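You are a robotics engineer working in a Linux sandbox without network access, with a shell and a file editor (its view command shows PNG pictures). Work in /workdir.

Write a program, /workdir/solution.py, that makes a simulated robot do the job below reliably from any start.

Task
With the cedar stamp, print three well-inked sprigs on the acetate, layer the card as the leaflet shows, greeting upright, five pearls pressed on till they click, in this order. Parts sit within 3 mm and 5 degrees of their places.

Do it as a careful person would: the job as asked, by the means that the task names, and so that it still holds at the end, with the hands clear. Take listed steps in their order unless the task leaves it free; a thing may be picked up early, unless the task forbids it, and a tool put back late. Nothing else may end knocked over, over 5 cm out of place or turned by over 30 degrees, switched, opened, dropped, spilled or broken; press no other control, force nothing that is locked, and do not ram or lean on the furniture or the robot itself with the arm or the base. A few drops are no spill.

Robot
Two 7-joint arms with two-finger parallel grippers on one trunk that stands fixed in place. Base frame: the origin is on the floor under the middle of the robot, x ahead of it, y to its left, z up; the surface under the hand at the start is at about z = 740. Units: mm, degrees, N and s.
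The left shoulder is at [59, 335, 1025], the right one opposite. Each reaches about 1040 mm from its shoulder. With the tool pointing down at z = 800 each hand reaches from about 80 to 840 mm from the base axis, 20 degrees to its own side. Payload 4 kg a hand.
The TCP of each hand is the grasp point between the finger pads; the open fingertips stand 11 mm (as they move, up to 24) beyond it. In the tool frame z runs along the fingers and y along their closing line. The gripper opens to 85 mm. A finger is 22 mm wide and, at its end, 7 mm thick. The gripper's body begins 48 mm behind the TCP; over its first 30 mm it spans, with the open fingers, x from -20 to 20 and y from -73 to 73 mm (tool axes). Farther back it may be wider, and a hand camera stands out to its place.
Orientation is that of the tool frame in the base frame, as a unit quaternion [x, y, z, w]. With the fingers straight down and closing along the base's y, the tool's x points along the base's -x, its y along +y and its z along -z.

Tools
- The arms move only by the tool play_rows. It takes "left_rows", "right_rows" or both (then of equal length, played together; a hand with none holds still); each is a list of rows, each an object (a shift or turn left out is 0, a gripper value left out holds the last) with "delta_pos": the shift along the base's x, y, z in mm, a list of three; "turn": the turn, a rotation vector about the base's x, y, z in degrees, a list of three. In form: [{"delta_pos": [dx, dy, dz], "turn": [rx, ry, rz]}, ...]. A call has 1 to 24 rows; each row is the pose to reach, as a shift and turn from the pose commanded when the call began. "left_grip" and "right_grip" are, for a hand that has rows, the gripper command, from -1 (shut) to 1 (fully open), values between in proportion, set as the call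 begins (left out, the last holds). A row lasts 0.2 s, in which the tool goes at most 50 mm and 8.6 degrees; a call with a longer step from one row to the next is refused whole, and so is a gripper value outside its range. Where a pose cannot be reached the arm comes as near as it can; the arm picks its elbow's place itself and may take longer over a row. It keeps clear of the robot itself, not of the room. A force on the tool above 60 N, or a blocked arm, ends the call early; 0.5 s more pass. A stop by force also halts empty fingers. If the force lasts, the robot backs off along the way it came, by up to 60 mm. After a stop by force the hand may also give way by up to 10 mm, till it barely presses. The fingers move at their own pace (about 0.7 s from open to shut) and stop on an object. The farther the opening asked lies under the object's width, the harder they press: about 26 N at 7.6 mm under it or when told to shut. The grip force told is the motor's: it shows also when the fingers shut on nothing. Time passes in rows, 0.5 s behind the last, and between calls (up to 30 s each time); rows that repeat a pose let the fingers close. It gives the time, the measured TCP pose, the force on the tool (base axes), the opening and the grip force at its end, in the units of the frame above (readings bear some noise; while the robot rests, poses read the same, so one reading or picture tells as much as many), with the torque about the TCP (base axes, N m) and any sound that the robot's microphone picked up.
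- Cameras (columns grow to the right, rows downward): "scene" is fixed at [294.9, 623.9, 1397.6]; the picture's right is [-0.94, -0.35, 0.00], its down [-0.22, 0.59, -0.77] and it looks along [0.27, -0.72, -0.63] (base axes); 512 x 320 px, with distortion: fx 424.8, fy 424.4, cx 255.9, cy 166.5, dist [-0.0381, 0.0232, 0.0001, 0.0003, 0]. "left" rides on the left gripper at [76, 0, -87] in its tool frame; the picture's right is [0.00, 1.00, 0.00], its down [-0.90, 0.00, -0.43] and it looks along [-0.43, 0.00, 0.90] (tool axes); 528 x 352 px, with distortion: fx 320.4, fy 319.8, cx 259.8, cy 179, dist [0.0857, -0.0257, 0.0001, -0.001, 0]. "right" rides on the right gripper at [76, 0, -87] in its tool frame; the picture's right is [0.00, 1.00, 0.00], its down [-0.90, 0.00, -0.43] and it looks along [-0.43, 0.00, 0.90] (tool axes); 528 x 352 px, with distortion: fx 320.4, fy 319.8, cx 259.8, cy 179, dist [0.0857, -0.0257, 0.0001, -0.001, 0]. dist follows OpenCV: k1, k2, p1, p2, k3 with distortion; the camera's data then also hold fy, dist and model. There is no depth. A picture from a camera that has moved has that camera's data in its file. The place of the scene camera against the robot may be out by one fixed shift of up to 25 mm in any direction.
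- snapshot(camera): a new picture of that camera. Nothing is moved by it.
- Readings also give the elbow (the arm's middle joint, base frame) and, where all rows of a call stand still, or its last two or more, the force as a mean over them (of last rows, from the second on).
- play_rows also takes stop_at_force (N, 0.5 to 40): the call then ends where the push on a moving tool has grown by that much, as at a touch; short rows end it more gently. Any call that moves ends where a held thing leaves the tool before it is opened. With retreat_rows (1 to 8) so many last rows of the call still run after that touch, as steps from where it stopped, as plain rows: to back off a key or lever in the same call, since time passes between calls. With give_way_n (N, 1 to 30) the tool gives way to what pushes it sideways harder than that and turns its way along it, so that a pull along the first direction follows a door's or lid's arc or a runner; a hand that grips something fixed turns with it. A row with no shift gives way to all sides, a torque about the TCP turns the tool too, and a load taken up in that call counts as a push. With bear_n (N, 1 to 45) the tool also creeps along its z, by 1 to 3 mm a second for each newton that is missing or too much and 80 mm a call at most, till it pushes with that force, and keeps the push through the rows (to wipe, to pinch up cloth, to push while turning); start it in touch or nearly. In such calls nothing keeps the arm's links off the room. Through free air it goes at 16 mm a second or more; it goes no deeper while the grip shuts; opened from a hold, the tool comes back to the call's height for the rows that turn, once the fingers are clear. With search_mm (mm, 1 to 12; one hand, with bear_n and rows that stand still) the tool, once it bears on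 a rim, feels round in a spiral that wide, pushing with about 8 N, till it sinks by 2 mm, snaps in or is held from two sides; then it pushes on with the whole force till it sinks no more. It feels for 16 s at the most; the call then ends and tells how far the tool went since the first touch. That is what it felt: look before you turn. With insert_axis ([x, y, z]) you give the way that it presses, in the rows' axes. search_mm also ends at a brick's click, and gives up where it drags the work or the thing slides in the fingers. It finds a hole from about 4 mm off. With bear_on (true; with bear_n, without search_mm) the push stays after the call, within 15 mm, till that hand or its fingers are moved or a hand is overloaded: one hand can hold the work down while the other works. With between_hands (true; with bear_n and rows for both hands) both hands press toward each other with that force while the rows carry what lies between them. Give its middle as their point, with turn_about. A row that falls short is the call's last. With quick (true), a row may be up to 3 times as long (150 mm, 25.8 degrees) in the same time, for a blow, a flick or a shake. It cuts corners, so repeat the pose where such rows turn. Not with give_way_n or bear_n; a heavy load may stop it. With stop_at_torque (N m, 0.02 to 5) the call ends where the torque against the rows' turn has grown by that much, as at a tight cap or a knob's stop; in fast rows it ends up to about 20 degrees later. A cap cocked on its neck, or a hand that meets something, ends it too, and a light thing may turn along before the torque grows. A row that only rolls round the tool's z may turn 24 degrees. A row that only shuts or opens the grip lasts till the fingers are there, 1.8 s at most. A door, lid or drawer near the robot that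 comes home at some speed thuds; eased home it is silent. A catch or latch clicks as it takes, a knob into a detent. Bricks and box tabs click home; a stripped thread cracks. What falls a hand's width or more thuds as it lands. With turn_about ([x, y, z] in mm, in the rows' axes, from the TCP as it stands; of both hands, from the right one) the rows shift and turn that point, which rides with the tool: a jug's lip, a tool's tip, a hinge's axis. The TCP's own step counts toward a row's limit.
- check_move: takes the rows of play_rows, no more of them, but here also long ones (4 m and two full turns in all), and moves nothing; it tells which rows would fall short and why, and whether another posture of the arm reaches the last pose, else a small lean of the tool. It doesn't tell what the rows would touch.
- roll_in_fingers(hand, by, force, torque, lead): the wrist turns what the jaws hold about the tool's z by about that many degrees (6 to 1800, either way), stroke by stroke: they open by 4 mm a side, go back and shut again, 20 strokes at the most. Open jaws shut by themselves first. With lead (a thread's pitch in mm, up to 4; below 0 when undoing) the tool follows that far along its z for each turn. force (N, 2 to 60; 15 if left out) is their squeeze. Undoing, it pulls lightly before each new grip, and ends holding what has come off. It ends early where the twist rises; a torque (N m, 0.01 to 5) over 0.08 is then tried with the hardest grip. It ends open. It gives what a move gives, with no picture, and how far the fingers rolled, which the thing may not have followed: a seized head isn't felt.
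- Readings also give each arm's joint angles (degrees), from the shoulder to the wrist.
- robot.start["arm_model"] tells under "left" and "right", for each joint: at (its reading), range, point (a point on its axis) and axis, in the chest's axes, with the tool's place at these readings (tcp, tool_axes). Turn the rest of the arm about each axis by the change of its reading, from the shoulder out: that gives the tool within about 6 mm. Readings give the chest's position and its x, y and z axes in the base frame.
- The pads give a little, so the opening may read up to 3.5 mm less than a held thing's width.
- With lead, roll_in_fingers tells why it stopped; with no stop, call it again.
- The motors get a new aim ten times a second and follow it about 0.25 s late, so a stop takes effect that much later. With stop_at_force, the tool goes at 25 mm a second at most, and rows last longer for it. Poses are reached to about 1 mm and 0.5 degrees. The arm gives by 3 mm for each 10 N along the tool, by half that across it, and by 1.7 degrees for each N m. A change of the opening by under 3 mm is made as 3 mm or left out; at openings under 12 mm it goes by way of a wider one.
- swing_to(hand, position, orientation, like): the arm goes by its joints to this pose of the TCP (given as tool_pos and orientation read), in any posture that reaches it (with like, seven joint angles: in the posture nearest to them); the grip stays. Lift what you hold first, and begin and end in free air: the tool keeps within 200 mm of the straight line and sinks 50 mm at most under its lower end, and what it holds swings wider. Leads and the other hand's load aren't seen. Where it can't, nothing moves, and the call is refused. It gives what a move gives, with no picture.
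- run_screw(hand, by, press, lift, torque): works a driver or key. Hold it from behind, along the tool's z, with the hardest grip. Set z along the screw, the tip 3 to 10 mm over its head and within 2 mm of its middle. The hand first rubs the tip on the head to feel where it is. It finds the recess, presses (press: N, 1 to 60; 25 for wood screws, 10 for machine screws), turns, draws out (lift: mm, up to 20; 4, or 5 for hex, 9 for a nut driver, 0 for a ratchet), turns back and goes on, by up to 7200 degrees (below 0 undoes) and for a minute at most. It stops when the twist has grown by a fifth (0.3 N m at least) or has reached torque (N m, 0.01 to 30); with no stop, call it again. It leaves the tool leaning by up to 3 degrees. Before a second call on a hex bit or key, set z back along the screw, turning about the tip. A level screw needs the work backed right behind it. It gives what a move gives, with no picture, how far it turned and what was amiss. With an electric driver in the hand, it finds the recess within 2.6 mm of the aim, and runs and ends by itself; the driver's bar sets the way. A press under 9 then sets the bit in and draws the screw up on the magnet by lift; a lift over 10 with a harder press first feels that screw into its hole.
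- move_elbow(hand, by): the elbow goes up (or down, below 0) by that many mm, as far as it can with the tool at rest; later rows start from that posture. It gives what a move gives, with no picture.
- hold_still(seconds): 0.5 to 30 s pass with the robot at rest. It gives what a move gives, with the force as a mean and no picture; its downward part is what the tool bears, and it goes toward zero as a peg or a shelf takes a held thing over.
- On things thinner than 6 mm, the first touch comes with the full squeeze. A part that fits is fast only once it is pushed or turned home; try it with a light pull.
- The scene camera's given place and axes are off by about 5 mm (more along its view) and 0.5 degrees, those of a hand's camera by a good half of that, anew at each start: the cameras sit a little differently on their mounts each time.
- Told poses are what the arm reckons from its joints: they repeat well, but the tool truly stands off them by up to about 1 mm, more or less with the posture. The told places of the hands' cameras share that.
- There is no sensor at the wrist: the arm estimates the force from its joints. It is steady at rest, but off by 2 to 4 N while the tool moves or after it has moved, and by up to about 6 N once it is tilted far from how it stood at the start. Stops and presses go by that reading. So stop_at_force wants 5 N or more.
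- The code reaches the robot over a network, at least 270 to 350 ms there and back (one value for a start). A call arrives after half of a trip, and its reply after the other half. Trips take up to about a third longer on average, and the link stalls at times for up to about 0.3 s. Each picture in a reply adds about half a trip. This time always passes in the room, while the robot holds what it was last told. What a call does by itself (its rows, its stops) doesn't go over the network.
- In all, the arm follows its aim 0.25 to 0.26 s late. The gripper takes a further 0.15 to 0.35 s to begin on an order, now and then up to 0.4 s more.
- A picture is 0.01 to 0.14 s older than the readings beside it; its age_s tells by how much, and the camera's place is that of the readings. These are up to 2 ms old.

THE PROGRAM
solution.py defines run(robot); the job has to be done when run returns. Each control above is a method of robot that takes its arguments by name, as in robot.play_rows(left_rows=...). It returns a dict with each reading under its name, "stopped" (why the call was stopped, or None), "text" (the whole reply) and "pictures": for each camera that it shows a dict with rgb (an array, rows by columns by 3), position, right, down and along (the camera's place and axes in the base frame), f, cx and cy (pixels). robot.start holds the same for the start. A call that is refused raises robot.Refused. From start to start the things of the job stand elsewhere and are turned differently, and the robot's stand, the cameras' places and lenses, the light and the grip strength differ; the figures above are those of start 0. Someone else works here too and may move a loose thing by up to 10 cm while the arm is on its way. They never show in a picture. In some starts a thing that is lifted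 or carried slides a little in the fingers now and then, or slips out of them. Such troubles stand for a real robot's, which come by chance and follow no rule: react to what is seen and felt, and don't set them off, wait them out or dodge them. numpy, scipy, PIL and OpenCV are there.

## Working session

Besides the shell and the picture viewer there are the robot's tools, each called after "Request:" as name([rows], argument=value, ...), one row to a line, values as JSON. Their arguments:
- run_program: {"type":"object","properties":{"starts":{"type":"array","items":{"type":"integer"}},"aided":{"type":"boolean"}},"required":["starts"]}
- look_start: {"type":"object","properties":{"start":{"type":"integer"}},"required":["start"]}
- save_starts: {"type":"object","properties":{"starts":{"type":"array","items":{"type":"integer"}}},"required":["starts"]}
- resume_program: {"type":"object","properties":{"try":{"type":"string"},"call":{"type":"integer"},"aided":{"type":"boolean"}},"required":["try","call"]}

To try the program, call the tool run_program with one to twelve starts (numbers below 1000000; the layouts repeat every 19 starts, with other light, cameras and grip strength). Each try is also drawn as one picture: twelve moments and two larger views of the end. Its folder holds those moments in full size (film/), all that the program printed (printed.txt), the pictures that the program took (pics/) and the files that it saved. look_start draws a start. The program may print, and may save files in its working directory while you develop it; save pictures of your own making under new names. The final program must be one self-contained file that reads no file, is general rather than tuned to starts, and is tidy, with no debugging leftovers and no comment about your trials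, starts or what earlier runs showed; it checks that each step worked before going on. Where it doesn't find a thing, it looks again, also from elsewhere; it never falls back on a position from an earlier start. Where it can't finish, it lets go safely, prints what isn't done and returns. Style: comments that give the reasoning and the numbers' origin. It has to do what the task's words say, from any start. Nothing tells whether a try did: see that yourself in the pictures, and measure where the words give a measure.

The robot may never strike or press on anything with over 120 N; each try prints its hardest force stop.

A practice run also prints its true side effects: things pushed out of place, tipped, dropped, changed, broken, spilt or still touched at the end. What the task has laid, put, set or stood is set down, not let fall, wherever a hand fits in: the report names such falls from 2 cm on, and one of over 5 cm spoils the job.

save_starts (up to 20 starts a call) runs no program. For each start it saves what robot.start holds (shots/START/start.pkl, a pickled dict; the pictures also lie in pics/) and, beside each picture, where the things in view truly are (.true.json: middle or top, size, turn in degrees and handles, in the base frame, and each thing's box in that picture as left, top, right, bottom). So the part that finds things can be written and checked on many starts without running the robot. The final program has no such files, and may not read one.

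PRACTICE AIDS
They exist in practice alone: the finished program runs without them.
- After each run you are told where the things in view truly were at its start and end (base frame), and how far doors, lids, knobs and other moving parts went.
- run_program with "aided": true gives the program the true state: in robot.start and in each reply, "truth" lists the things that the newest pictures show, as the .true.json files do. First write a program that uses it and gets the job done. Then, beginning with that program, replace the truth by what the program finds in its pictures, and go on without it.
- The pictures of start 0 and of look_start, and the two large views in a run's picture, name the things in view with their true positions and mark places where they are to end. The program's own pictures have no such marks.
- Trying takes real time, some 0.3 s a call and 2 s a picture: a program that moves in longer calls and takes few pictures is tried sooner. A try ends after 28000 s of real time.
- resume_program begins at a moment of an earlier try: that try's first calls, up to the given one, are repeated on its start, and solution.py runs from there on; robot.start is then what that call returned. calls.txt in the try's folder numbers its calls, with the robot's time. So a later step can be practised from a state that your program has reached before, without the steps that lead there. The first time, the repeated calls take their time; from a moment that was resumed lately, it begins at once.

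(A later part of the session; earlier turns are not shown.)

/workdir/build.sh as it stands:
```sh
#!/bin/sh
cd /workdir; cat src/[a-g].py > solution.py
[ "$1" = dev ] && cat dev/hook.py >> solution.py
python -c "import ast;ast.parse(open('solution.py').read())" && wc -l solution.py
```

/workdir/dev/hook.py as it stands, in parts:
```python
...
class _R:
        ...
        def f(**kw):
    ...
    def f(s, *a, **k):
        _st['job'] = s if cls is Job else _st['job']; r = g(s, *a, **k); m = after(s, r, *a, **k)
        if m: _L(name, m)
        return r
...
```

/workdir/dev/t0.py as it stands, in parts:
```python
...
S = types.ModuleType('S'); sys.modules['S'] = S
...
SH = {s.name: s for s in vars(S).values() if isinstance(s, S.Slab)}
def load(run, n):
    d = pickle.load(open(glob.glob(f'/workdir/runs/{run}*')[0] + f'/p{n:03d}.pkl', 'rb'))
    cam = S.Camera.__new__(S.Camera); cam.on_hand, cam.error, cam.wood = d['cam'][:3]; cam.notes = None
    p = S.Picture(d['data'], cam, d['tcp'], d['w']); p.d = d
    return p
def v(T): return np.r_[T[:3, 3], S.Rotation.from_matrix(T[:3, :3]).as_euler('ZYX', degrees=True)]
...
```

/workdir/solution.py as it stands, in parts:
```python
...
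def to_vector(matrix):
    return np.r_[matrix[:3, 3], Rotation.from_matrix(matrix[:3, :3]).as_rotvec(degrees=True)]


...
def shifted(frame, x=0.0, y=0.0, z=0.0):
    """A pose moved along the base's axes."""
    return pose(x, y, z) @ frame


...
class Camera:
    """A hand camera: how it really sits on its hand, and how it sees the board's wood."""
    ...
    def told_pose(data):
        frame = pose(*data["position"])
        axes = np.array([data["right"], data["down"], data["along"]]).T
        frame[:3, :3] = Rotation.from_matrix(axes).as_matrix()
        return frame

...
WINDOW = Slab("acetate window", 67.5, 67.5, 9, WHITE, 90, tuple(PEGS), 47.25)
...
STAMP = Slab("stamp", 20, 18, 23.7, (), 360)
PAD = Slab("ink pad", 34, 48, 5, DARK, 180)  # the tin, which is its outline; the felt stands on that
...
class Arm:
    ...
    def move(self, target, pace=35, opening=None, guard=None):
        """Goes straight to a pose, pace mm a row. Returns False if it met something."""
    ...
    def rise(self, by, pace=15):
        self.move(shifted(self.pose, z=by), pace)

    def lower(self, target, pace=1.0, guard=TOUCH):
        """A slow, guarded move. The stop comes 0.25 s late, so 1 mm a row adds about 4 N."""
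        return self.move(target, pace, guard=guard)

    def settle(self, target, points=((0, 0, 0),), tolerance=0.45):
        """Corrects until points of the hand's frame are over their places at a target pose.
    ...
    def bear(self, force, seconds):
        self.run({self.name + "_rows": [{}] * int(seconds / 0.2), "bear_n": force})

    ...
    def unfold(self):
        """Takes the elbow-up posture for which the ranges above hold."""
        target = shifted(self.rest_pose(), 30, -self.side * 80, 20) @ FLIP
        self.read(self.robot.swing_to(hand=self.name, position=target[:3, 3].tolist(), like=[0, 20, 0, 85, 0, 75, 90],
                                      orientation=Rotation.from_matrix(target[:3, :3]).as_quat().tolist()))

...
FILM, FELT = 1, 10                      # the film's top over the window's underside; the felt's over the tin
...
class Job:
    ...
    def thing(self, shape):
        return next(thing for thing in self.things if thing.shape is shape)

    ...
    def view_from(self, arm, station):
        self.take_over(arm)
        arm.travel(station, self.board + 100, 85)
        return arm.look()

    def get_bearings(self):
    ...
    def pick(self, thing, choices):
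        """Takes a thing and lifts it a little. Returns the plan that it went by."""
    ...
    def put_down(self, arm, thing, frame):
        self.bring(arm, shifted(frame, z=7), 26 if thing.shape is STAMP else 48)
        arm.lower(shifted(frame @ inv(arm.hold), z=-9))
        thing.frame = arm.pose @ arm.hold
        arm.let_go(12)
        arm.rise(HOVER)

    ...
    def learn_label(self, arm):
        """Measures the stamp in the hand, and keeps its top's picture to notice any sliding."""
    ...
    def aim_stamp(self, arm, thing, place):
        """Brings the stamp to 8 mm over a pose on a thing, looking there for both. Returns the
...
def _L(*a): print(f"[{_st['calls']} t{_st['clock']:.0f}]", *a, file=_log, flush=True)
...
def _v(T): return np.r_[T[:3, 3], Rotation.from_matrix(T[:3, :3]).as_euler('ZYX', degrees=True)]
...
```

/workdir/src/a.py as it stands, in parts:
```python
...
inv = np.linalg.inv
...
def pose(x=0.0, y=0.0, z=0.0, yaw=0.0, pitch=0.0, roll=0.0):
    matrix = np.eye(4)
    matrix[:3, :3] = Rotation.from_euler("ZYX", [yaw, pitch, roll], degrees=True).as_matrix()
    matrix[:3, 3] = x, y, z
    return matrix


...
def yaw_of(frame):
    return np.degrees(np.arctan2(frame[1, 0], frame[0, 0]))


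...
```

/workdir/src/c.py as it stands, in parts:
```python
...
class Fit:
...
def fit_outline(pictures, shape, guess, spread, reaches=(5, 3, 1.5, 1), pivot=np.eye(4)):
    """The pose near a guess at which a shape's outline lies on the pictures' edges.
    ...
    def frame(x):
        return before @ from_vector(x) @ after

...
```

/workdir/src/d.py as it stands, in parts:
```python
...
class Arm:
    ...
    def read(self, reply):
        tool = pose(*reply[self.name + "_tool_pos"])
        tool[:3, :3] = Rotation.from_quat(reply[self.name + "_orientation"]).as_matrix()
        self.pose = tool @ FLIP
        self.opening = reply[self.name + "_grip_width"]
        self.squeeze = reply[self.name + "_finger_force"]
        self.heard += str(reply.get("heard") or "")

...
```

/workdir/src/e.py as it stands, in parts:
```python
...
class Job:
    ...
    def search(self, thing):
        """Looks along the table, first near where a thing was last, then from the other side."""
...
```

View /workdir/pics/o.png

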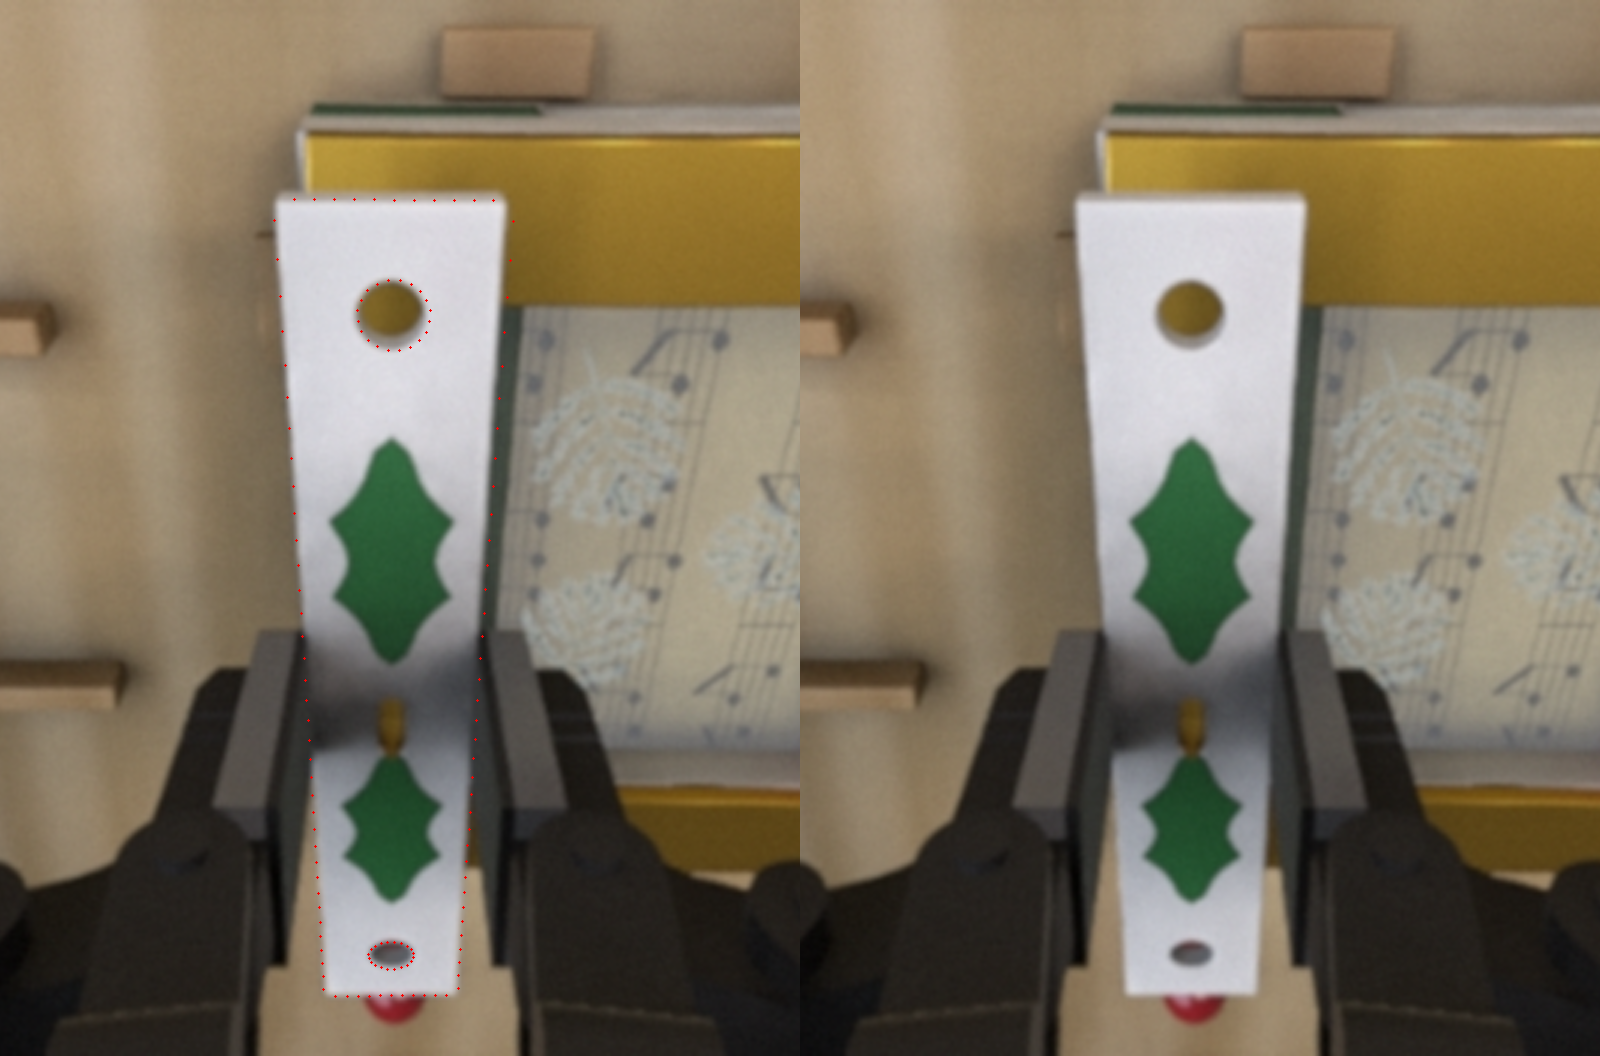

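```bash
cd /workdir/dev; cat > t_a.py <<'E'
from t0 import *
import re
for run,call,name in (('020_start7',175,'red band'),('020_start5',272,'greeting band'),('020_start6',273,'holly band'),('020_start7',237,'gold frame')):
    L=open(f'/workdir/runs/{run}/dev.log').read().split('\n')
    i=[k for k,l in enumerate(L) if l.startswith(f'[{call} ') and 'look_closer' in l][0]
    print('\n'.join(l[:170] for l in L[i-6:i+1]))
    n=int(L[i-1].split()[3]); sh=SH[name]
    g=[float(x) for x in re.search(r'\[([-\d\. ]+)\] m',L[i])[1].split()]
    T=S.pose(*g)
    for k in (n-1,n):
        p=load(run,k); f=S.fit_outline([p],sh,T,np.array([4,4,.1,.1,.1,2]),(3,1.5,1,1)); print('   ',v(f.frame),round(f.match,2),'age',p.d['data'].get('age_s'), 'told-tcp',(S.inv(p.hand)@p.told)[:3,3]-p.camera.on_hand[:3,3])
E
python t_a.py
```

```text
[171 t361] plan red band right [  0.     0.    16.75 -90.     0.     0.  ]
[172 t364]   . r 6 {'right_grip': 0.2705882352941176} [659.5, -291.7, 826.5] F [0.8, -1.6, -1.6] w 54.1 0.1 J7 81.1 
[173 t364] look 29 right
[173 t364] spot red band True [ 659.21 -290.18  757.73   -0.31    0.19   -0.28] m0.99 s1.00 TRUE [660.0, -290.0, 757.0] y0.0 t0 z[755.0, 760.0]
[174 t366]   . r 3  [660.2, -290.2, 791.5] F [0.9, -1.3, 0.8] w 54.1 0.1 J7 80.4 
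[175 t366] look 30 right
[175 t366] look_closer red band False [ 659.21 -290.18  757.73   -0.31    0.19   -0.28] m0.54 s1.00 TRUE [660.0, -290.0, 757.0] y0.0 t0 z[755.0, 760.0]
    [ 659.21 -290.18  757.73   -0.31    0.19   -0.28] 0.99 age 0.11 told-tcp [1.96 0.54 0.25]
    [ 660.27 -291.12  757.84   -0.35    0.19   -0.4 ] 0.92 age 0.104 told-tcp [ 1.67 -0.31 -0.42]
[268 t497]   . l 22 {'left_grip': -0.17647058823529416} [508.2, 59.8, 828.7] F [0.9, -0.9, -0.3] w 34.9 0.1 J7 33.3 
[269 t498]   . l 3 {'left_grip': -0.17647058823529416} [491.9, 58.0, 827.2] F [0.7, -0.2, 0.3] w 34.9 0.2 J7 43.5 
[270 t498] look 52 left
[270 t498] spot greeting band True [494.41  60.55 757.49   0.12   0.07   0.59] m1.00 s1.00 TRUE [495.0, 60.0, 757.0] y0.0 t0 z[755.0, 759.0]
[271 t500]   . l 3  [495.0, 60.1, 793.2] F [-0.1, -1.1, 0.4] w 34.9 0.0 J7 42.6 
[272 t500] look 53 left
[272 t500] look_closer greeting band False [494.41  60.55 757.49   0.12   0.07   0.59] m0.59 s1.00 TRUE [495.0, 60.0, 757.0] y0.0 t0 z[755.0, 759.0]
    [494.41  60.55 757.49   0.12   0.07   0.59] 1.0 age 0.034 told-tcp [ 0.21 -0.36 -0.02]
    [495.52  60.05 757.57   0.13   0.07   0.67] 0.99 age 0.025 told-tcp [ 0.81  0.71 -0.6 ]
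[269 t479]   . l 22 {'left_grip': -0.17647058823529416} [721.0, 16.4, 829.5] F [-2.5, -0.4, -0.5] w 34.7 0.0 J7 -78.3 
[270 t480]   . l 3 {'left_grip': -0.17647058823529416} [741.4, 15.6, 827.5] F [-1.5, -0.4, 0.0] w 34.7 0.2 J7 -100.3 
[271 t480] look 49 left
[271 t480] spot holly band True [742.13   9.29 757.33  -0.2    0.46  -0.39] m1.00 s1.00 TRUE [742.0, 10.0, 761.0] y0.0 t0 z[755.0, 767.0]
[272 t482]   . l 3  [742.8, 17.0, 791.7] F [-0.9, -1.5, 0.2] w 34.7 0.1 J7 -98.5 
[273 t482] look 50 left
[273 t482] look_closer holly band False [742.13   9.29 757.33  -0.2    0.46  -0.39] m0.62 s1.00 TRUE [742.0, 10.0, 761.0] y0.0 t0 z[755.0, 767.0]
    [742.13   9.29 757.33  -0.2    0.46  -0.39] 1.0 age 0.023 told-tcp [ 0.86 -0.39  0.8 ]
    [742.62   7.82 757.42  -0.21   0.46  -0.46] 0.79 age 0.017 told-tcp [-0.26 -0.6  -0.18]
[233 t461]   . l 12  [450.1, 408.5, 999.1] F [0.6, -0.3, -1.6] w 29.6 0.1 J7 102.8 
[234 t463]   . r 8 {'right_grip': -0.24117647058823533} [598.6, -290.7, 830.1] F [-0.2, -1.8, -1.0] w 32.0 0.1 J7 81.6 
[235 t463] look 44 right
[235 t463] spot gold frame True [ 540.47 -290.18  756.27   -0.3     0.08   -0.02] m0.99 s0.89 TRUE [540.0, -290.0, 757.0] y0.0 t0 z[755.0, 759.0]
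[236 t466]   . r 3  [596.4, -291.1, 793.0] F [-0.6, -0.7, 0.5] w 32.0 0.1 J7 81.0 
[237 t466] look 45 right
[237 t466] look_closer gold frame False [ 540.47 -290.18  756.27   -0.3     0.08   -0.02] m0.62 s0.78 TRUE [540.0, -290.0, 757.0] y0.0 t0 z[755.0, 759.0]
    [ 540.46 -290.18  756.27   -0.3     0.08   -0.02] 0.99 age 0.103 told-tcp [ 1.54 -0.85  0.94]
    [ 539.43 -290.71  756.42   -0.38    0.12   -0.16] 0.78 age 0.128 told-tcp [1.5  0.27 0.22]
```

```bash
cd /workdir/dev; head -c 1500 ../runs/020_start7/calls.txt; echo; cat x_settle.py; cat > t_a.py <<'E'
from t0 import *
import re
out=[]
for run in ('020_start2','020_start5','020_start6','020_start7','020_start8','020_start9'):
    L=open(f'/workdir/runs/{run}/dev.log').read().split('\n')
    for i,l in enumerate(L):
        m=re.search(r'look_closer (.*?) (True|False) \[([-\d\. ]+)\] m',l)
        if not m or m[1] in ('pearl','stamp'): continue
        n=[int(x.split()[3]) for x in L[i-3:i] if re.search(r'\] look \d',x)][-1]; sh=SH[m[1]]
        T=S.pose(*[float(x) for x in m[3].split()])
        r=[]
        for k in (n-1,n):
            p=load(run,k); f=S.fit_outline([p],sh,T,np.array([4,4,.1,.1,.1,2]),(3,1.5,1,1))
            off=p.told[:3,3]-(p.hand@p.camera.on_hand)[:3,3]
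            r.append(np.r_[f.frame[:2,3],f.frame[:2,3]+off[:2]])
        out.append(r[1]-r[0])
out=np.array(out); print(len(out),'rms tcp',np.sqrt((out[:,:2]**2).mean(0)),'told',np.sqrt((out[:,2:]**2).mean(0)))
E
python t_a.py
```

```text
1 3.7 s swing_to
2 7.4 s swing_to
3 10.2 s play_rows
4 10.6 s snapshot
5 14.3 s play_rows
6 14.7 s snapshot
7 19.2 s play_rows
8 21.3 s play_rows
9 21.7 s snapshot
10 25.3 s play_rows
11 25.7 s snapshot
12 29.7 s play_rows
13 30.1 s snapshot
14 33.7 s play_rows
15 34.1 s snapshot
16 37.8 s play_rows
17 38.2 s snapshot
18 41.0 s play_rows
19 41.4 s snapshot
20 44.1 s play_rows
21 45.3 s play_rows
22 50.1 s play_rows
23 51.5 s play_rows
24 54.8 s play_rows
25 60.2 s play_rows
26 61.6 s play_rows
27 62.0 s snapshot
28 65.9 s play_rows
29 66.2 s snapshot
30 69.8 s play_rows
31 70.2 s snapshot
32 73.0 s play_rows
33 73.4 s snapshot
34 76.4 s play_rows
35 77.5 s play_rows
36 81.1 s play_rows
37 83.3 s play_rows
38 107.4 s play_rows
39 107.8 s snapshot
40 110.2 s play_rows
41 110.7 s snapshot
42 112.0 s play_rows
43 115.4 s play_rows
44 117.4 s play_rows
45 119.1 s play_rows
46 119.5 s snapshot
47 120.8 s play_rows
48 122.6 s play_rows
49 123.1 s snapshot
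50 124.4 s play_rows
51 127.5 s play_rows
52 130.0 s play_rows
53 131.5 s play_rows
54 132.6 s play_rows
55 135.6 s play_rows
56 138.0 s play_rows
57 139.7 s play_rows
58 140.8 s play_rows
59 143.7 s play_rows
60 146.1 s play_rows
61 147.7 s play_rows
62 148.7 s play_rows
63 151.8 s play_rows
64 154.2 s play_rows
65 156.0 s play_rows
66 157.2 s play_rows
67 159.1 s play_rows
68 160.2 s play_rows
69 160.6 s snapshot
70 161.9 s play_rows
71 163.1 s play_rows
72 164.2 s play_rows
73 165.4 s play_rows
74 166.5 s play_rows
75 170.5 s pl

def run(robot):
    np.set_printoptions(suppress=True, precision=2, linewidth=200)
    arms = [Arm(robot, "left"), Arm(robot, "right")]
    for a in arms: a.unfold()
    rng = np.random.default_rng(1)
    def step(arm, d, turn, n=1):
        arm.run({arm.name + "_rows": [{"delta_pos": (np.array(d) * k / n).tolist(), "turn": (np.array(turn) * k / n).tolist()} for k in range(1, n + 1)]})
    out = open('x.log', 'w')
    for arm in arms:
        for mode in ('pos', 'posyaw', 'descend', 'descend_half', 'none'):
            errs = []
            for k in range(4):
                target = pose(rng.choice([564, 620, 676]), arm.side * rng.uniform(0, 60), 830, arm.side * 90)
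                arm.move(shifted(target, rng.uniform(-60, 0), arm.side * rng.uniform(0, 120), 20)); arm.move(shifted(target, z=2))
                es = []
                for i in range(7):
                    if mode != 'pos' and mode != 'posyaw': target = shifted(target, z=-2)
                    d = target[:3, 3] - arm.pose[:3, 3]; t = to_vector(target @ inv(arm.pose))[3:]
                    if mode == 'pos': step(arm, d, [0, 0, 0])
                    if mode == 'posyaw': step(arm, d, t * [0, 0, 1])
                    if mode == 'descend': step(arm, d, t * [0, 0, 1], 2)
                    if mode == 'descend_half': step(arm, d * [.6, .6, 1], t * [0, 0, .6], 2)
                    if mode == 'none': step(arm, d * [0, 0, 1], t * 0, 2)
                    es.append(np.r_[arm.pose[:3, 3] - target[:3, 3], to_vector(arm.pose @ inv(target))[3:]])
                es = np.array(es); errs.append(es)
                print(arm.name, mode, target[:3, 3], '\n', es.T, file=out)
            errs = np.array(errs)
            print(arm.name, mode, 'xy', norm(errs[..., :2], axis=2).mean(0), 'yaw', abs(errs[..., 5]).mean(0))
        arm.park()
81 rms tcp [0.34 0.4 ] told [0.19 0.24]
```

```bash
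cd /workdir/dev; cat > t_a.py <<'E'
from t0 import *
import os
for run in ('020_start7','020_start9'):
  for arm in ('left','right'):
    rows=[]
    for f in sorted(glob.glob(f'/workdir/runs/{run}/p[0-9]*.pkl')):
        n=int(os.path.basename(f)[1:4]); d=pickle.load(open(f,'rb'))
        if d['arm']!=arm: continue
        p=load(run,n); rows.append((n,p))
    oh=rows[-1][1].camera.on_hand
    R=np.array([np.r_[n,p.hand[:3,3],S.yaw_of(p.hand),p.told[:3,3]-(p.hand@oh)[:3,3],(S.inv(p.hand)@p.told)[:3,3]-oh[:3,3]] for n,p in rows])
    print(run,arm,'base mean',R[:,5:8].mean(0),'sd',R[:,5:8].std(0),' hand mean',R[:,8:].mean(0),'sd',R[:,8:].std(0))
    if run[-1]=='7' and arm=='right': print(R)
E
python t_a.py
```

```text
020_start7 left base mean [ 0.64  0.07 -0.  ] sd [0.31 0.28 0.34]  hand mean [ 0.04 -0.23 -0.03] sd [0.53 0.5  0.35]
020_start7 right base mean [ 0.09 -1.49  0.07] sd [0.34 0.31 0.39]  hand mean [1.27 0.21 0.14] sd [0.61 0.63 0.38]
[[   3.    620.2  -199.4   978.9   -90.31   -0.69   -1.48    0.61    1.49   -0.68    0.61]
 [   4.    640.2  -150.4   980.7  -179.85   -0.23   -1.74    0.03    0.22    1.74    0.05]
 [   5.    618.4   -81.7   851.7    89.91   -0.07   -1.86   -0.38   -1.86    0.07   -0.39]
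 [   6.    610.3   -90.2   851.4   179.22   -0.11   -1.07   -0.43    0.1     1.07   -0.43]
 [   7.    617.6   -98.4   850.1   -90.05   -0.03   -0.99    0.48    0.99   -0.03    0.48]
 [   8.    624.5   -93.1   851.3   -30.79    0.09   -1.35    0.35    0.77   -1.11    0.34]
 [  22.    735.2  -288.    835.5   -90.19    0.18   -1.31   -0.69    1.32    0.15   -0.68]
 [  23.    737.4  -290.8   794.4   -90.22   -0.04   -1.3    -0.43    1.3    -0.05   -0.42]
 [  24.    672.8   -91.2   811.8   -90.19   -0.64   -0.44   -0.      0.45   -0.64    0.  ]
 [  25.    672.8   -92.6   806.5   -90.55    0.28   -1.61    0.34    1.61    0.3     0.33]
 [  26.    671.8   -91.6   791.2   -90.57    0.11   -1.87    0.17    1.86    0.13    0.17]
 [  27.    671.5   -91.9   798.1   -90.55    0.19   -1.49    0.59    1.48    0.22    0.58]
 [  28.    671.6   -92.    825.9   -90.55    0.31   -1.49    0.09    1.49    0.33    0.09]
 [  29.    659.5  -291.7   826.5   -90.26    0.53   -1.96    0.27    1.96    0.54    0.25]
 [  30.    660.2  -290.2   791.5   -90.27   -0.31   -1.67   -0.4     1.67   -0.31   -0.42]
 [  31.    619.   -310.8   924.4   -90.23    0.02   -1.3     0.07    1.3     0.03    0.08]
 [  32.    661.   -290.3   828.9   -90.33   -0.23   -1.72   -0.76    1.71   -0.21   -0.79]
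 [  33.    659.6  -290.7   791.4   -90.37    0.32   -1.69    0.7     1.69    0.33    0.7 ]
 [  34.    573.5   -91.6   811.3   -90.33   -0.05   -0.93    0.55    0.93   -0.05    0.55]
 [  35.    573.2   -91.9   790.7   -90.37    0.44   -1.67    0.16    1.66    0.45    0.17]
 [  36.    573.7   -91.9   797.3   -90.37   -0.37   -1.5    -0.04    1.5    -0.36   -0.02]
 [  37.    573.6   -91.9   824.8   -90.36    0.39   -1.4     0.16    1.39    0.4     0.16]
 [  44.    598.6  -290.7   830.1   -90.64   -0.87   -1.53    0.94    1.54   -0.85    0.94]
 [  45.    596.4  -291.1   793.    -90.66    0.25   -1.51    0.22    1.5     0.27    0.22]
 [  46.    619.6  -309.4   924.8   -89.7     0.07   -1.42   -0.05    1.42    0.06   -0.05]
 [  47.    597.2  -290.6   830.9   -90.24    0.53   -1.65    0.45    1.65    0.54    0.45]
 [  48.    596.9  -290.6   792.2   -90.78    0.28   -1.31    0.54    1.3     0.3     0.53]
 [  49.    676.7   -88.4   810.4   -89.91    0.35   -1.53    0.29    1.53    0.35    0.29]
 [  50.    677.5   -91.5   792.3   -90.26    0.23   -1.38    0.14    1.38    0.24    0.15]
 [  51.    677.2   -91.    813.    -90.24    0.16   -1.71    0.06    1.71    0.16    0.06]
 [  52.    677.2   -91.2   840.2   -90.23    0.58   -1.51   -0.04    1.51    0.58   -0.04]
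 [  53.    742.8   -94.3   829.1   -90.33    0.24   -1.29   -0.22    1.31    0.24   -0.01]
 [  54.    742.6   -94.1   792.1   -90.21   -0.11   -1.78   -0.04    1.77   -0.11    0.2 ]
 [  55.    675.2   -93.8   809.3   -90.39    0.05   -1.27   -0.28    1.29    0.05   -0.1 ]
 [  56.    675.8   -93.7   792.6   -90.49    0.09   -1.72    0.4     1.64    0.11    0.65]
 [  57.    675.6   -94.1   816.3   -90.51    0.52   -1.42    0.33    1.35    0.53    0.54]
 [  58.    675.7   -93.5   844.4   -90.53    0.37   -1.93   -0.17    1.93    0.39    0.13]
 [  65.    672.4    38.3   826.9  -135.02    0.38   -2.23    0.37    1.24    1.85    0.55]
 [  66.    673.1    36.5   792.1  -134.98   -0.03   -1.52    0.      1.09    1.05    0.16]
 [  67.    678.4  -149.1   814.3   -45.29    0.9    -1.07   -0.53    1.45   -0.12   -0.34]
 [  68.    669.8    95.6   828.   -149.8    -0.1    -1.84   -0.74    1.14    1.54   -0.52]
 [  69.    670.5    94.7   792.4  -150.36   -0.18   -1.74   -0.24    1.05    1.43   -0.03]
 [  70.    678.6   -96.8   814.5   -60.29    0.07   -1.14    0.14    0.97   -0.5     0.35]
 [  71.    678.6   -96.1   814.6   -60.59    0.21   -1.46    0.31    1.28   -0.53    0.6 ]
 [  72.    679.8   -97.3   813.1   -60.11    0.21   -1.37    0.      1.26   -0.5     0.28]]
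020_start9 left base mean [0.34 0.56 0.29] sd [0.26 0.28 0.39]  hand mean [ 0.19 -0.24  0.29] sd [0.52 0.46 0.38]
020_start9 right base mean [ 0.9 -1.1  0. ] sd [0.33 0.31 0.3 ]  hand mean [0.51 0.4  0.02] sd [1.01 0.88 0.32]
```

```bash
cd /workdir; cat > dev/x_noise.py <<'E'

def run(robot):
    np.set_printoptions(suppress=True, precision=2, linewidth=200)
    arms = [Arm(robot, "left"), Arm(robot, "right")]
    for a in arms: a.unfold()
    rng = np.random.default_rng(1)
    out = open('x.log', 'w')
    arm = arms[0]
    r = robot.play_rows(left_rows=[{}]); print(list(r.keys()), list(r['pictures'].keys()))
    r = robot.snapshot(camera='left'); print(list(r.keys()), list(r['pictures']['left'].keys()))
    def told():
        d = robot.snapshot(camera=arm.name)['pictures'][arm.name]
        return Camera.told_pose(d) @ inv(arm.camera.on_hand)
    for k in range(2):
        target = pose([564, 676][k], 30, 830, 90)
        arm.move(shifted(target, -40, 100, 20)); arm.move(target)
        cmd = np.zeros(3); t0 = told(); p0 = arm.pose.copy()
        for i in range(14):
            d = [[0, 0, -5], [0, 0, -5], [.5, 0, 0], [.5, 0, 0], [0, .5, 0], [0, .5, 0], [0, 0, -5], [-1, 0, 0], [0, -1, 0], [0, 0, 5], [0, 0, 0], [.3, .3, -3], [0, 0, -6], [0, 0, 12]][i]
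            arm.run({arm.name + "_rows": [{"delta_pos": d}]}); cmd += d
            t = told()
            print(d, 'told-cmd', t[:3, 3] - t0[:3, 3] - cmd, 'rot', to_vector(t @ inv(t0))[3:], ' tcp-told', arm.pose[:3, 3] - t[:3, 3], 'rot', to_vector(arm.pose @ inv(t))[3:], file=out)
E
./build.sh; cat dev/x_noise.py >> solution.py
```

```text
1347 solution.py
```

Request:
run_program(starts=[7], aided=true)

```text
start 7: the program ran to its end; ended at 65 s after 66 calls; force stops 0; side effects: none; picture: runs/021_start7/film.png
truly, at the start (base frame, mm): cedar stamp middle [670.0, 165.0, 758.0], turned -90.0 degrees; framed acetate window middle [540.0, 110.0, 750.0], turned -90.0 degrees; red ribbon band middle [660.0, -290.0, 757.0], turned -90.0 degrees; green spacer band middle [738.0, -290.0, 757.0], turned -90.0 degrees; gold card frame middle [540.0, -290.0, 757.0], turned -90.0 degrees; cream greeting band middle [495.0, -90.0, 757.0], turned -90.0 degrees; white holly band middle [742.0, -90.0, 761.0], turned -90.0 degrees; large red pearl middle [740.0, 40.0, 754.0], turned -90.0 degrees; large red pearl middle [675.0, 40.0, 754.0], turned -90.0 degrees; large red pearl middle [740.0, 98.0, 754.0], turned -90.0 degrees; large red pearl middle [675.0, 98.0, 754.0], turned -90.0 degrees; large red pearl middle [740.0, 156.0, 754.0], turned -90.0 degrees; green ink pad middle [565.0, 290.0, 748.0], turned -90.0 degrees; music paper card back middle [620.0, -90.0, 764.0], turned -90.0 degrees; card project board middle [620.0, -90.0, 755.0], turned -90.0 degrees; red napkin middle [564.0, -545.0, 757.0], its own corners [[629.0, -448.0, 745.0], [587.0, -514.0, 740.0], [487.0, -640.0, 741.0], [609.0, -533.0, 778.0]], 28% lying open
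truly, at the end (base frame, mm): cedar stamp middle [670.0, 165.0, 758.0], turned -90.0 degrees; framed acetate window middle [540.0, 110.0, 750.0], turned -90.0 degrees; red ribbon band middle [660.0, -290.0, 757.0], turned -90.0 degrees; green spacer band middle [738.0, -290.0, 757.0], turned -90.0 degrees; gold card frame middle [540.0, -290.0, 757.0], turned -90.0 degrees; cream greeting band middle [495.0, -90.0, 757.0], turned -90.0 degrees; white holly band middle [742.0, -90.0, 761.0], turned -90.0 degrees; large red pearl middle [740.0, 40.0, 754.0], turned -90.0 degrees; large red pearl middle [675.0, 40.0, 754.0], turned -90.0 degrees; large red pearl middle [740.0, 98.0, 754.0], turned -90.0 degrees; large red pearl middle [675.0, 98.0, 754.0], turned -90.0 degrees; large red pearl middle [740.0, 156.0, 754.0], turned -90.0 degrees; music paper card back middle [620.0, -90.0, 764.0], turned -90.0 degrees; card project board middle [620.0, -90.0, 755.0], turned -90.0 degrees; card leaflet middle [921.0, -16.0, 873.0], turned -91.0 degrees; green ink pad middle [565.0, 290.0, 748.0], turned -90.0 degrees
['stopped', 'text', 'clock', 'left_tool_pos', 'left_orientation', 'left_contact_force', 'left_mean force', 'left_ft_torque', 'left_grip_width', 'left_finger_force', 'left_joint angles', 'left_elbow', 'right_tool_pos', 'right_orientation', 'right_contact_force', 'right_mean force', 'right_ft_torque', 'right_grip_width', 'right_finger_force', 'right_joint angles', 'right_elbow', "left joints allow a turn about the tool's z of", 'chest position', 'chest axes', 'truth', 'pictures'] []
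['stopped', 'text', 'taken', 'truth', 'pictures'] ['position', 'right', 'down', 'along', 'f', 'cx', 'cy', 'fy', 'dist', 'model', 'age_s', 'rgb']
```

```bash
cd /workdir; cat runs/021*/x.log
```

```text
[0, 0, -5] told-cmd [ 0.01  0.26 -0.03] rot [-0.02 -0.01 -0.  ]  tcp-told [-1.12  0.67  0.06] rot [ 0.16  0.03 -0.01]
[0, 0, -5] told-cmd [ 0.01  0.03 -0.16] rot [-0.04 -0.01  0.01]  tcp-told [-0.52  0.7   0.09] rot [ 0.18  0.04 -0.02]
[0.5, 0, 0] told-cmd [-0.39  0.03 -0.16] rot [-0.05 -0.02  0.01]  tcp-told [-0.62  0.71  0.59] rot [ 0.19  0.04 -0.02]
[0.5, 0, 0] told-cmd [ 0.11  0.26 -0.24] rot [-0.03  0.01 -0.01]  tcp-told [-0.82  0.68  0.77] rot [0.17 0.02 0.09]
[0, 0.5, 0] told-cmd [ 0.14 -0.25 -0.15] rot [-0.04 -0.01 -0.02]  tcp-told [-0.85  0.59  0.68] rot [0.17 0.04 0.01]
[0, 0.5, 0] told-cmd [0.05 0.34 0.15] rot [-0.04 -0.03 -0.  ]  tcp-told [-0.86  0.8   0.38] rot [0.18 0.06 0.07]
[0, 0, -5] told-cmd [ 0.23  0.05 -0.44] rot [-0.03 -0.02 -0.  ]  tcp-told [-1.04  0.88  0.17] rot [ 0.17  0.04 -0.01]
[-1, 0, 0] told-cmd [-0.16 -0.05 -0.25] rot [-0.04 -0.03  0.  ]  tcp-told [-0.85  0.59  0.38] rot [ 0.17  0.05 -0.01]
[0, -1, 0] told-cmd [-0.07 -0.16 -0.65] rot [-0.04  0.01 -0.03]  tcp-told [-0.84  0.6   0.78] rot [0.18 0.02 0.02]
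[0, 0, 5] told-cmd [-0.04  0.02  0.13] rot [-0.05 -0.04 -0.01]  tcp-told [-0.97  0.62  0.1 ] rot [ 0.19  0.06 -0.  ]
[0, 0, 0] told-cmd [-0.05  0.03 -0.06] rot [-0.05 -0.03 -0.01]  tcp-told [-0.96  0.51  0.29] rot [ 0.19  0.05 -0.  ]
[0.3, 0.3, -3] told-cmd [-0.29 -0.26 -0.35] rot [-0.04  0.   -0.01]  tcp-told [-0.72  0.69  0.18] rot [0.17 0.02 0.01]
[0, 0, -6] told-cmd [-0.37  0.65 -0.25] rot [-0.04  0.04  0.01]  tcp-told [-0.94  0.89 -0.02] rot [ 0.17 -0.01 -0.02]
[0, 0, 12] told-cmd [-0.27 -0.47 -0.06] rot [-0.05 -0.   -0.02]  tcp-told [-0.74  0.81 -0.01] rot [0.19 0.03 0.01]
[0, 0, -5] told-cmd [-0.02  0.12  0.22] rot [ 0.02  0.02 -0.01]  tcp-told [-0.72  0.65 -0.14] rot [0.16 0.02 0.07]
[0, 0, -5] told-cmd [-0.24  0.1  -0.1 ] rot [-0.    0.03 -0.  ]  tcp-told [-0.39  0.47  0.58] rot [0.18 0.   0.06]
[0.5, 0, 0] told-cmd [-0.61  0.09  0.09] rot [-0.01  0.01 -0.01]  tcp-told [-0.82  0.58  0.59] rot [ 0.27 -0.06  0.07]
[0.5, 0, 0] told-cmd [-0.1   0.29 -0.01] rot [-0.01  0.01 -0.01]  tcp-told [-0.83  0.78  0.58] rot [ 0.27 -0.06  0.07]
[0, 0.5, 0] told-cmd [-0.08 -0.21  0.19] rot [-0.01 -0.   -0.01]  tcp-told [-0.95  0.78  0.39] rot [ 0.27 -0.05  0.07]
[0, 0.5, 0] told-cmd [-0.4  0.5  0.1] rot [ 0.    0.   -0.01]  tcp-told [-0.83  0.67  0.28] rot [ 0.26 -0.05  0.07]
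[0, 0, -5] told-cmd [-0.11  0.12  0.02] rot [ 0.01  0.01 -0.01]  tcp-told [-1.02  0.75  0.56] rot [ 0.25 -0.06  0.07]
[-1, 0, 0] told-cmd [-0.08  0.01  0.21] rot [ 0.01 -0.01 -0.  ]  tcp-told [-0.95  0.56  0.47] rot [ 0.25 -0.04  0.06]
[0, -1, 0] told-cmd [ 0.19  0.11 -0.19] rot [ 0.01  0.01 -0.01]  tcp-told [-1.12  0.46  0.87] rot [ 0.25 -0.06  0.07]
[0, 0, 5] told-cmd [-0.2  -0.01  0.19] rot [-0.01  0.01 -0.01]  tcp-told [-0.93  0.88  1.09] rot [ 0.27 -0.05  0.07]
[0, 0, 0] told-cmd [-0.2 -0.   0.2] rot [-0.    0.01 -0.01]  tcp-told [-0.83  0.98  0.68] rot [ 0.26 -0.05  0.07]
[0.3, 0.3, -3] told-cmd [-0.42 -0.28 -0.39] rot [0.01 0.01 0.01]  tcp-told [-0.81  0.76  0.46] rot [0.17 0.03 0.05]
[0, 0, -6] told-cmd [-0.09  0.4  -0.3 ] rot [-0.    0.01 -0.01]  tcp-told [-0.94  0.78  0.58] rot [ 0.26 -0.05  0.07]
[0, 0, 12] told-cmd [-0.43 -0.1   0.  ] rot [0.   0.02 0.  ]  tcp-told [-0.8   0.37  0.27] rot [0.18 0.02 0.06]
```

```bash
cd /workdir; for r in 004 005 006 007 008 009; do echo "== $r"; ls runs/${r}_start0 | tr '\n' ' ' | cut -c1-200; echo; head -c 600 runs/${r}_start0/printed.txt; done; ls pics | tr '\n' ' '
```

```text
== 004
calls.txt end.pkl endr.pkl film film.png held.pkl p0.pkl p1.pkl p2.pkl p3.pkl pics printed.txt solution.py 

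r go [ 450. -420. 1000.] [-20.   0.   0.] -> [ 449.5 -420.   999.7] [-19.81  -0.13   0.09] F [-0.8  1.9 -0.1] w 85.3 0.0 t 1.9 
l go [670. 165. 830.] [90.  0.  0.] -> [670.2 164.4 829.4] [90.    0.08  0.08] F [ 1.3 -0.8 -0.3] w 60.5 0.1 t 5.3 
l go [670. 165. 780.] [90.  0.  0.] -> [669.2 165.4 780.1] [89.84  0.08  0.08] F [ 1.1 -1.1 -0.8] w 60.5 0.0 t 6.8 
l grip 0 -> [669.7 165.6 780.9] [89.84 -0.08 -0.08] F [ 1.2 -1.  -0.3] w 36.0 25.5 t 8.9 
l go [670. 165. 815.] [90.  0.  0.] -> [669.9 165.1 814. ] [90.32  0.16 -0.  ] F [ 0.2  1.  -1.1] w 36.0 25.8 t 9.9 
[([669.0, 164.0, 792.0], -90.0, 0== 005
calls.txt film film.png held.pkl pics printed.txt solution.py 

r go [ 450. -420. 1000.] [-20.   0.   0.] -> [ 450.4 -419.4 1000.1] [-20.04  -0.23  -0.04] F [-0.7  1.3 -0.2] w 85.3 0.0 t 2.6 
l go [670. 165. 830.] [90.  0.  0.] -> [670.2 164.3 829.6] [89.84  0.08  0.24] F [2.4 1.4 0.2] w 60.5 0.1 t 6.1 
l go [670. 165. 779.] [90.  0.  0.] -> [669.4 166.1 779. ] [90.16 -0.08 -0.24] F [ 0.3 -0.8  0.5] w 60.5 0.0 t 7.5 
l grip 0 -> [669.4 166.  779.5] [90.16 -0.24 -0.4 ] F [ 1.5 -0.5  0.4] w 36.0 25.6 t 9.4 
l go [670. 165. 815.] [90.  0.  0.] -> [670.1 164.6 813.7] [90.16  0.16  0.32] F [ 0.8  0.8 -0.2] w 36.0 25.2 t 11.2 
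Traceback (most recent call last):
== 006
calls.txt endc.pkl endd.pkl endr.pkl film film.png held.pkl pics printed.txt solution.py 

r go [ 450. -420. 1000.] [-20.   0.   0.] -> [ 449.5 -420.   999.7] [-19.81  -0.13   0.09] F [-0.8  1.9 -0.1] w 85.3 0.0 t 1.9 
l go [670. 165. 830.] [90.  0.  0.] -> [670.2 164.4 829.4] [90.    0.08  0.08] F [ 1.3 -0.8 -0.3] w 60.5 0.1 t 5.3 
l go [670. 165. 779.] [90.  0.  0.] -> [669.4 165.7 779.2] [89.84  0.08  0.08] F [ 0.9 -1.4 -1.8] w 60.5 0.0 t 6.8 
l grip 0 -> [669.4 165.5 779.5] [89.84 -0.08 -0.08] F [ 1.3 -0.4 -0.5] w 36.0 25.8 t 8.7 
l go [670. 165. 815.] [90.  0.  0.] -> [670.4 165.4 815.5] [90.32  0.08 -0.08] F [-0.3  0.8  0.5] w 36.0 25.6 t 9.9 
[([669.0, 164.0, 794.0], -90.0, 0== 007
calls.txt endd.pkl ende.pkl endf.pkl endr.pkl film film.png pics printed.txt solution.py 

r go [ 450. -420. 1000.] [-20.   0.   0.] -> [ 450.4 -419.4 1000.1] [-20.04  -0.23  -0.04] F [-0.7  1.3 -0.2] w 85.3 0.0 t 2.6 
l go [670. 165. 830.] [90.  0.  0.] -> [670.2 165.2 830.1] [90.16  0.08  0.24] F [2.3 1.5 0.4] w 60.5 0.1 t 6.1 
l go [670. 165. 779.] [90.  0.  0.] -> [669.7 165.4 778.9] [90.   -0.08  0.08] F [0.1 0.1 0.7] w 60.5 0.0 t 7.5 
l grip 0 -> [669.8 164.8 780.1] [90.   -0.   -0.32] F [0.7 1.2 1.9] w 36.0 25.5 t 9.4 
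l go [670. 165. 815.] [90.  0.  0.] -> [669.9 164.8 813.3] [90.   -0.24  0.08] F [-0.5  0.   0. ] w 36.0 25.6 t 10.6 
l go [567. 290. 805.] [90.  0.  0.] -> [5== 008
acetate_done.pkl acetate_down.pkl acetate_held.pkl acetate_hover.pkl acetate_pre.pkl all.pkl calls.txt film film.png gold_done.pkl gold_down.pkl gold_held.pkl gold_hover.pkl gold_pre.pkl green spacer_

l go [ 450.  420. 1000.] [20.  0.  0.] -> [449.3 420.1 999.6] [20.04 -0.23  0.04] F [ 1.1 -0.2 -0.2] w 85.3 0.0 t 1.9 
r go [ 738. -290.  850.] [-90.   0.   0.] -> [ 738.  -288.6  850.2] [-90.16   0.    -0.16] F [-0.1  0.1  1.1] w 46.2 0.2 t 5.1 
r go [ 738. -290.  793.] [-90.   0.   0.] -> [ 738.  -290.9  792. ] [-89.84  -0.08  -0.08] F [-1.3 -0.4  1.4] w 45.9 0.1 t 6.8 
r go [ 738. -290.  778.] [-90.   0.   0.] -> [ 737.7 -289.9  778.7] [-89.84  -0.08  -0.08] F [-0.4 -0.3  1.5] w 46.2 0.0 t 8.0 
r go [ 738. -290.  778.] [-90.   0.   0.] -> [ 738.3 -289.6  778.4] [-90.41   0.24   0.57] F [-0.== 009
a_done.pkl a_down.pkl a_held.pkl a_hover.pkl a_in.pkl a_pre.pkl b_done.pkl b_down.pkl b_held.pkl b_hover.pkl b_in.pkl b_pre.pkl calls.txt film film.png pics printed.txt solution.py 

l go [600. 100. 900.] [0. 0. 0.] -> [599.4 101.  899.7] [-0.11  0.   -0.11] F [0.7 0.6 0.1] w 32.3 0.0 t 161.6 
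l go [675.  40. 830.] [0. 0. 0.] -> [675.7  39.9 830.7] [-0.11 -0.11 -0.11] F [1.  0.4 1.1] w 32.3 0.0 t 163.0 
l go [675.  40. 788.] [0. 0. 0.] -> [675.   40.8 788.4] [-0.11  0.   -0.11] F [0.9 0.  0.1] w 32.3 0.0 t 164.9 
l go [675.  40. 773.] [0. 0. 0.] -> [674.8  39.8 772.8] [ 0.34 -0.23  0.34] F [-0.1 -0.3  0.5] w 32.3 0.1 t 166.2 
l grip 0 -> [674.6  39.8 772.4] [ 0.34 -0.23  0.34] F [-0.1 -0.4  0.5] w 16.0 25.9 t 167.8 
l rel [0, 0, 50] -> [673.7  39.3 822.4] [ 0.34 -0.23  0.3a.png b.png m_left0.png m_left1.png m_right0.png m_right1.png m_scene0.png m_scene1.png o.png 
```

```bash
cd /workdir; for r in 004 006 007; do echo "== $r"; sed -n '/^def run/,$p' runs/${r}_start0/solution.py | grep -nE 'bear|for |plan|jobs' | cut -c1-220 | head -12; done; cat dev/leaf.py | head -20; python - <<'E'
import cv2,numpy as np
ims=[cv2.imread(f'/workdir/start0/pics/000_{c}.png') for c in ('scene','left','right')]
print([i.shape for i in ims])
E
```

```text
== 004
6:    for k,(dx,dy,fi,fp,n) in enumerate([(23,23,5,5,5),(23,-23,12,12,8),(-23,23,25,25,10),(-23,-23,0,12,8)]):
== 006
7:    for k,(ink,fp,n) in enumerate([([(8,8)],15,8),([(15,8)],15,8),([(15,24)],15,8),([(15,8)]*3,15,8),([(15,8)],15,24),([(15,8)],8,8)]):
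9:        for j,(fi,ni) in enumerate(ink): press(L,565+[0,5,-5][j],290+[0,15,-15][j],789,fi,ni)
== 007
7:    for k,(ink,fp,n) in enumerate([([(15,8)]*3,17,24),([(15,8)]*6,17,24),([(15,24)]*6,17,24),([],17,24),([(15,8)]*3,10,24),([(8,8)]*3,17,24)]):
9:        for j,(fi,ni) in enumerate(ink): press(L,567+[0,5,-5][j%3],290+[0,15,-15][j%3],789,fi,ni)
import sys; sys.path.insert(0,'dev')
from v0 import *
out=[]
for k,(ox,oy),c in ((4,(528,352),[(766.5,481.5),(855.5,481.5),(853.5,568),(768.5,567.5)]),(5,(1056,352),[(1447,481.5),(1541.5,481.5),(1532.5,568.5),(1442,568)]),(1,(528,0),[(822.5,229),(906.5,229),(903,306.5),(821.5,305.5)])):
    v=load(f'runs/002_start0/leaf{k}.pkl'); im=np.ascontiguousarray(v.rgb[::-1,::-1,::-1])
    src=np.float32([(x-ox,y-oy) for x,y in c]); s=5
    dst=np.float32([(75-56,75-56),(75+56,75-56),(75+56,75+56),(75-56,75+56)])*s
    w=cv2.warpPerspective(im,cv2.getPerspectiveTransform(src,dst),(150*s,150*s),flags=cv2.INTER_CUBIC)
    out.append(w.astype(np.float32))
m=np.clip((out[0]+out[1])/2*2.2,0,255).astype(np.uint8)
g=m.copy()
for t in range(-40,41,10):
    cv2.line(g,((75+t)*s,0),((75+t)*s,750),(255,0,255),1); cv2.line(g,(0,(75+t)*s),(750,(75+t)*s),(255,0,255),1)
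cv2.imwrite('pics/a.png',np.hstack([m,g]))
[(320, 512, 3), (352, 528, 3), (352, 528, 3)]
```

```bash
cd /workdir; cat > dev/x_ink.py <<'E'

def _exp(self):
    self.get_bearings()
    stamp, window, pad = self.thing(STAMP), self.thing(WINDOW), self.thing(PAD)
    places = [pose(x, y, FILM + STAMP.thick - WINDOW.thick, 0) for x, y in ((22, 22), (22, -22), (-22, 22), (-22, -22))]
    arm = self.pick(stamp, [[window.frame @ p for p in places]]).arm
    home = stamp.frame
    for place, (n, fi, fp, rounds) in zip(places, [(4, 14, 16, 1), (4, 14, 32, 1), (4, 30, 16, 1), (10, 20, 25, 2)]):
        self.learn_label(arm)
        contact = self.aim_stamp(arm, pad, pose(z=FELT + STAMP.thick))
        for k in range(n):
            dab = shifted(contact, *((-9, -3, 3, 9)[k % 4] * pad.frame[:3, 1]))
            arm.move(shifted(dab, z=5)); arm.lower(shifted(dab, z=-9)); arm.bear(fi, 1.6); arm.rise(25, 7)
        self.learn_label(arm)
        contact = self.aim_stamp(arm, window, place)
        arm.settle(shifted(contact, z=11), tolerance=0.6); arm.lower(shifted(contact, z=-9))
        for _ in range(rounds): arm.bear(fp, 4.8)
        arm.rise(32, 4)
    self.put_down(arm, stamp, home)
    for y in (22, -22):
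        for x in (22, -22):
            self.view_from(arm, window.frame @ pose(x, y, 0, 90) @ pose(50, 0, 22))
    _L('WINDOW', _v(window.frame))
Job.run = _exp
E
./build.sh dev; cat dev/x_ink.py >> solution.py
```

```text
1412 solution.py
```

Request:
run_program(starts=[3], aided=true)

```text
start 3: the program ran to its end; ended at 231 s after 106 calls; force stops 0; side effects: none; picture: runs/022_start3/film.png
truly, at the start (base frame, mm): cedar stamp middle [670.0, 315.0, 758.0], turned -90.0 degrees; framed acetate window middle [540.0, 260.0, 750.0], turned -90.0 degrees; red ribbon band middle [660.0, -140.0, 757.0], turned -90.0 degrees; green spacer band middle [738.0, -140.0, 757.0], turned -90.0 degrees; gold card frame middle [540.0, -140.0, 757.0], turned -90.0 degrees; cream greeting band middle [495.0, 60.0, 757.0], turned -90.0 degrees; white holly band middle [742.0, 60.0, 761.0], turned -90.0 degrees; large red pearl middle [740.0, 190.0, 754.0], turned -90.0 degrees; large red pearl middle [675.0, 190.0, 754.0], turned -90.0 degrees; large red pearl middle [740.0, 248.0, 754.0], turned -90.0 degrees; large red pearl middle [675.0, 248.0, 754.0], turned -90.0 degrees; large red pearl middle [740.0, 306.0, 754.0], turned -90.0 degrees; green ink pad middle [565.0, 440.0, 748.0], turned -90.0 degrees; music paper card back middle [620.0, 60.0, 764.0], turned -90.0 degrees; card project board middle [620.0, 60.0, 755.0], turned -90.0 degrees; red napkin middle [564.0, -395.0, 757.0], its own corners [[630.0, -298.0, 745.0], [587.0, -364.0, 740.0], [487.0, -490.0, 741.0], [609.0, -383.0, 778.0]], 28% lying open
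truly, at the end (base frame, mm): cedar stamp middle [563.0, 238.0, 759.0], turned -1.0 degrees; framed acetate window middle [540.0, 260.0, 750.0], turned -90.0 degrees; red ribbon band middle [660.0, -140.0, 757.0], turned -90.0 degrees; green spacer band middle [738.0, -140.0, 757.0], turned -90.0 degrees; gold card frame middle [540.0, -140.0, 757.0], turned -90.0 degrees; cream greeting band middle [495.0, 60.0, 757.0], turned -90.0 degrees; white holly band middle [742.0, 60.0, 761.0], turned -90.0 degrees; large red pearl middle [740.0, 190.0, 754.0], turned -90.0 degrees; large red pearl middle [675.0, 190.0, 754.0], turned -90.0 degrees; large red pearl middle [740.0, 248.0, 754.0], turned -90.0 degrees; large red pearl middle [675.0, 248.0, 754.0], turned -90.0 degrees; large red pearl middle [740.0, 306.0, 754.0], turned -90.0 degrees; red napkin middle [564.0, -395.0, 757.0], its own corners [[630.0, -298.0, 745.0], [587.0, -364.0, 740.0], [487.0, -490.0, 741.0], [609.0, -383.0, 778.0]], 28% lying open; green ink pad middle [563.0, 439.0, 748.0], turned -90.0 degrees; folded cream t-shirt middle [773.0, -393.0, 771.0], turned -89.0 degrees; folded cream t-shirt middle [767.0, -388.0, 750.0], turned -91.0 degrees
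the left arm cannot get to [564. 237. 810.]; not done: the sprigs, the green band, the red band, the acetate window, the gold frame, the holly band, the greeting band, the pearls
```

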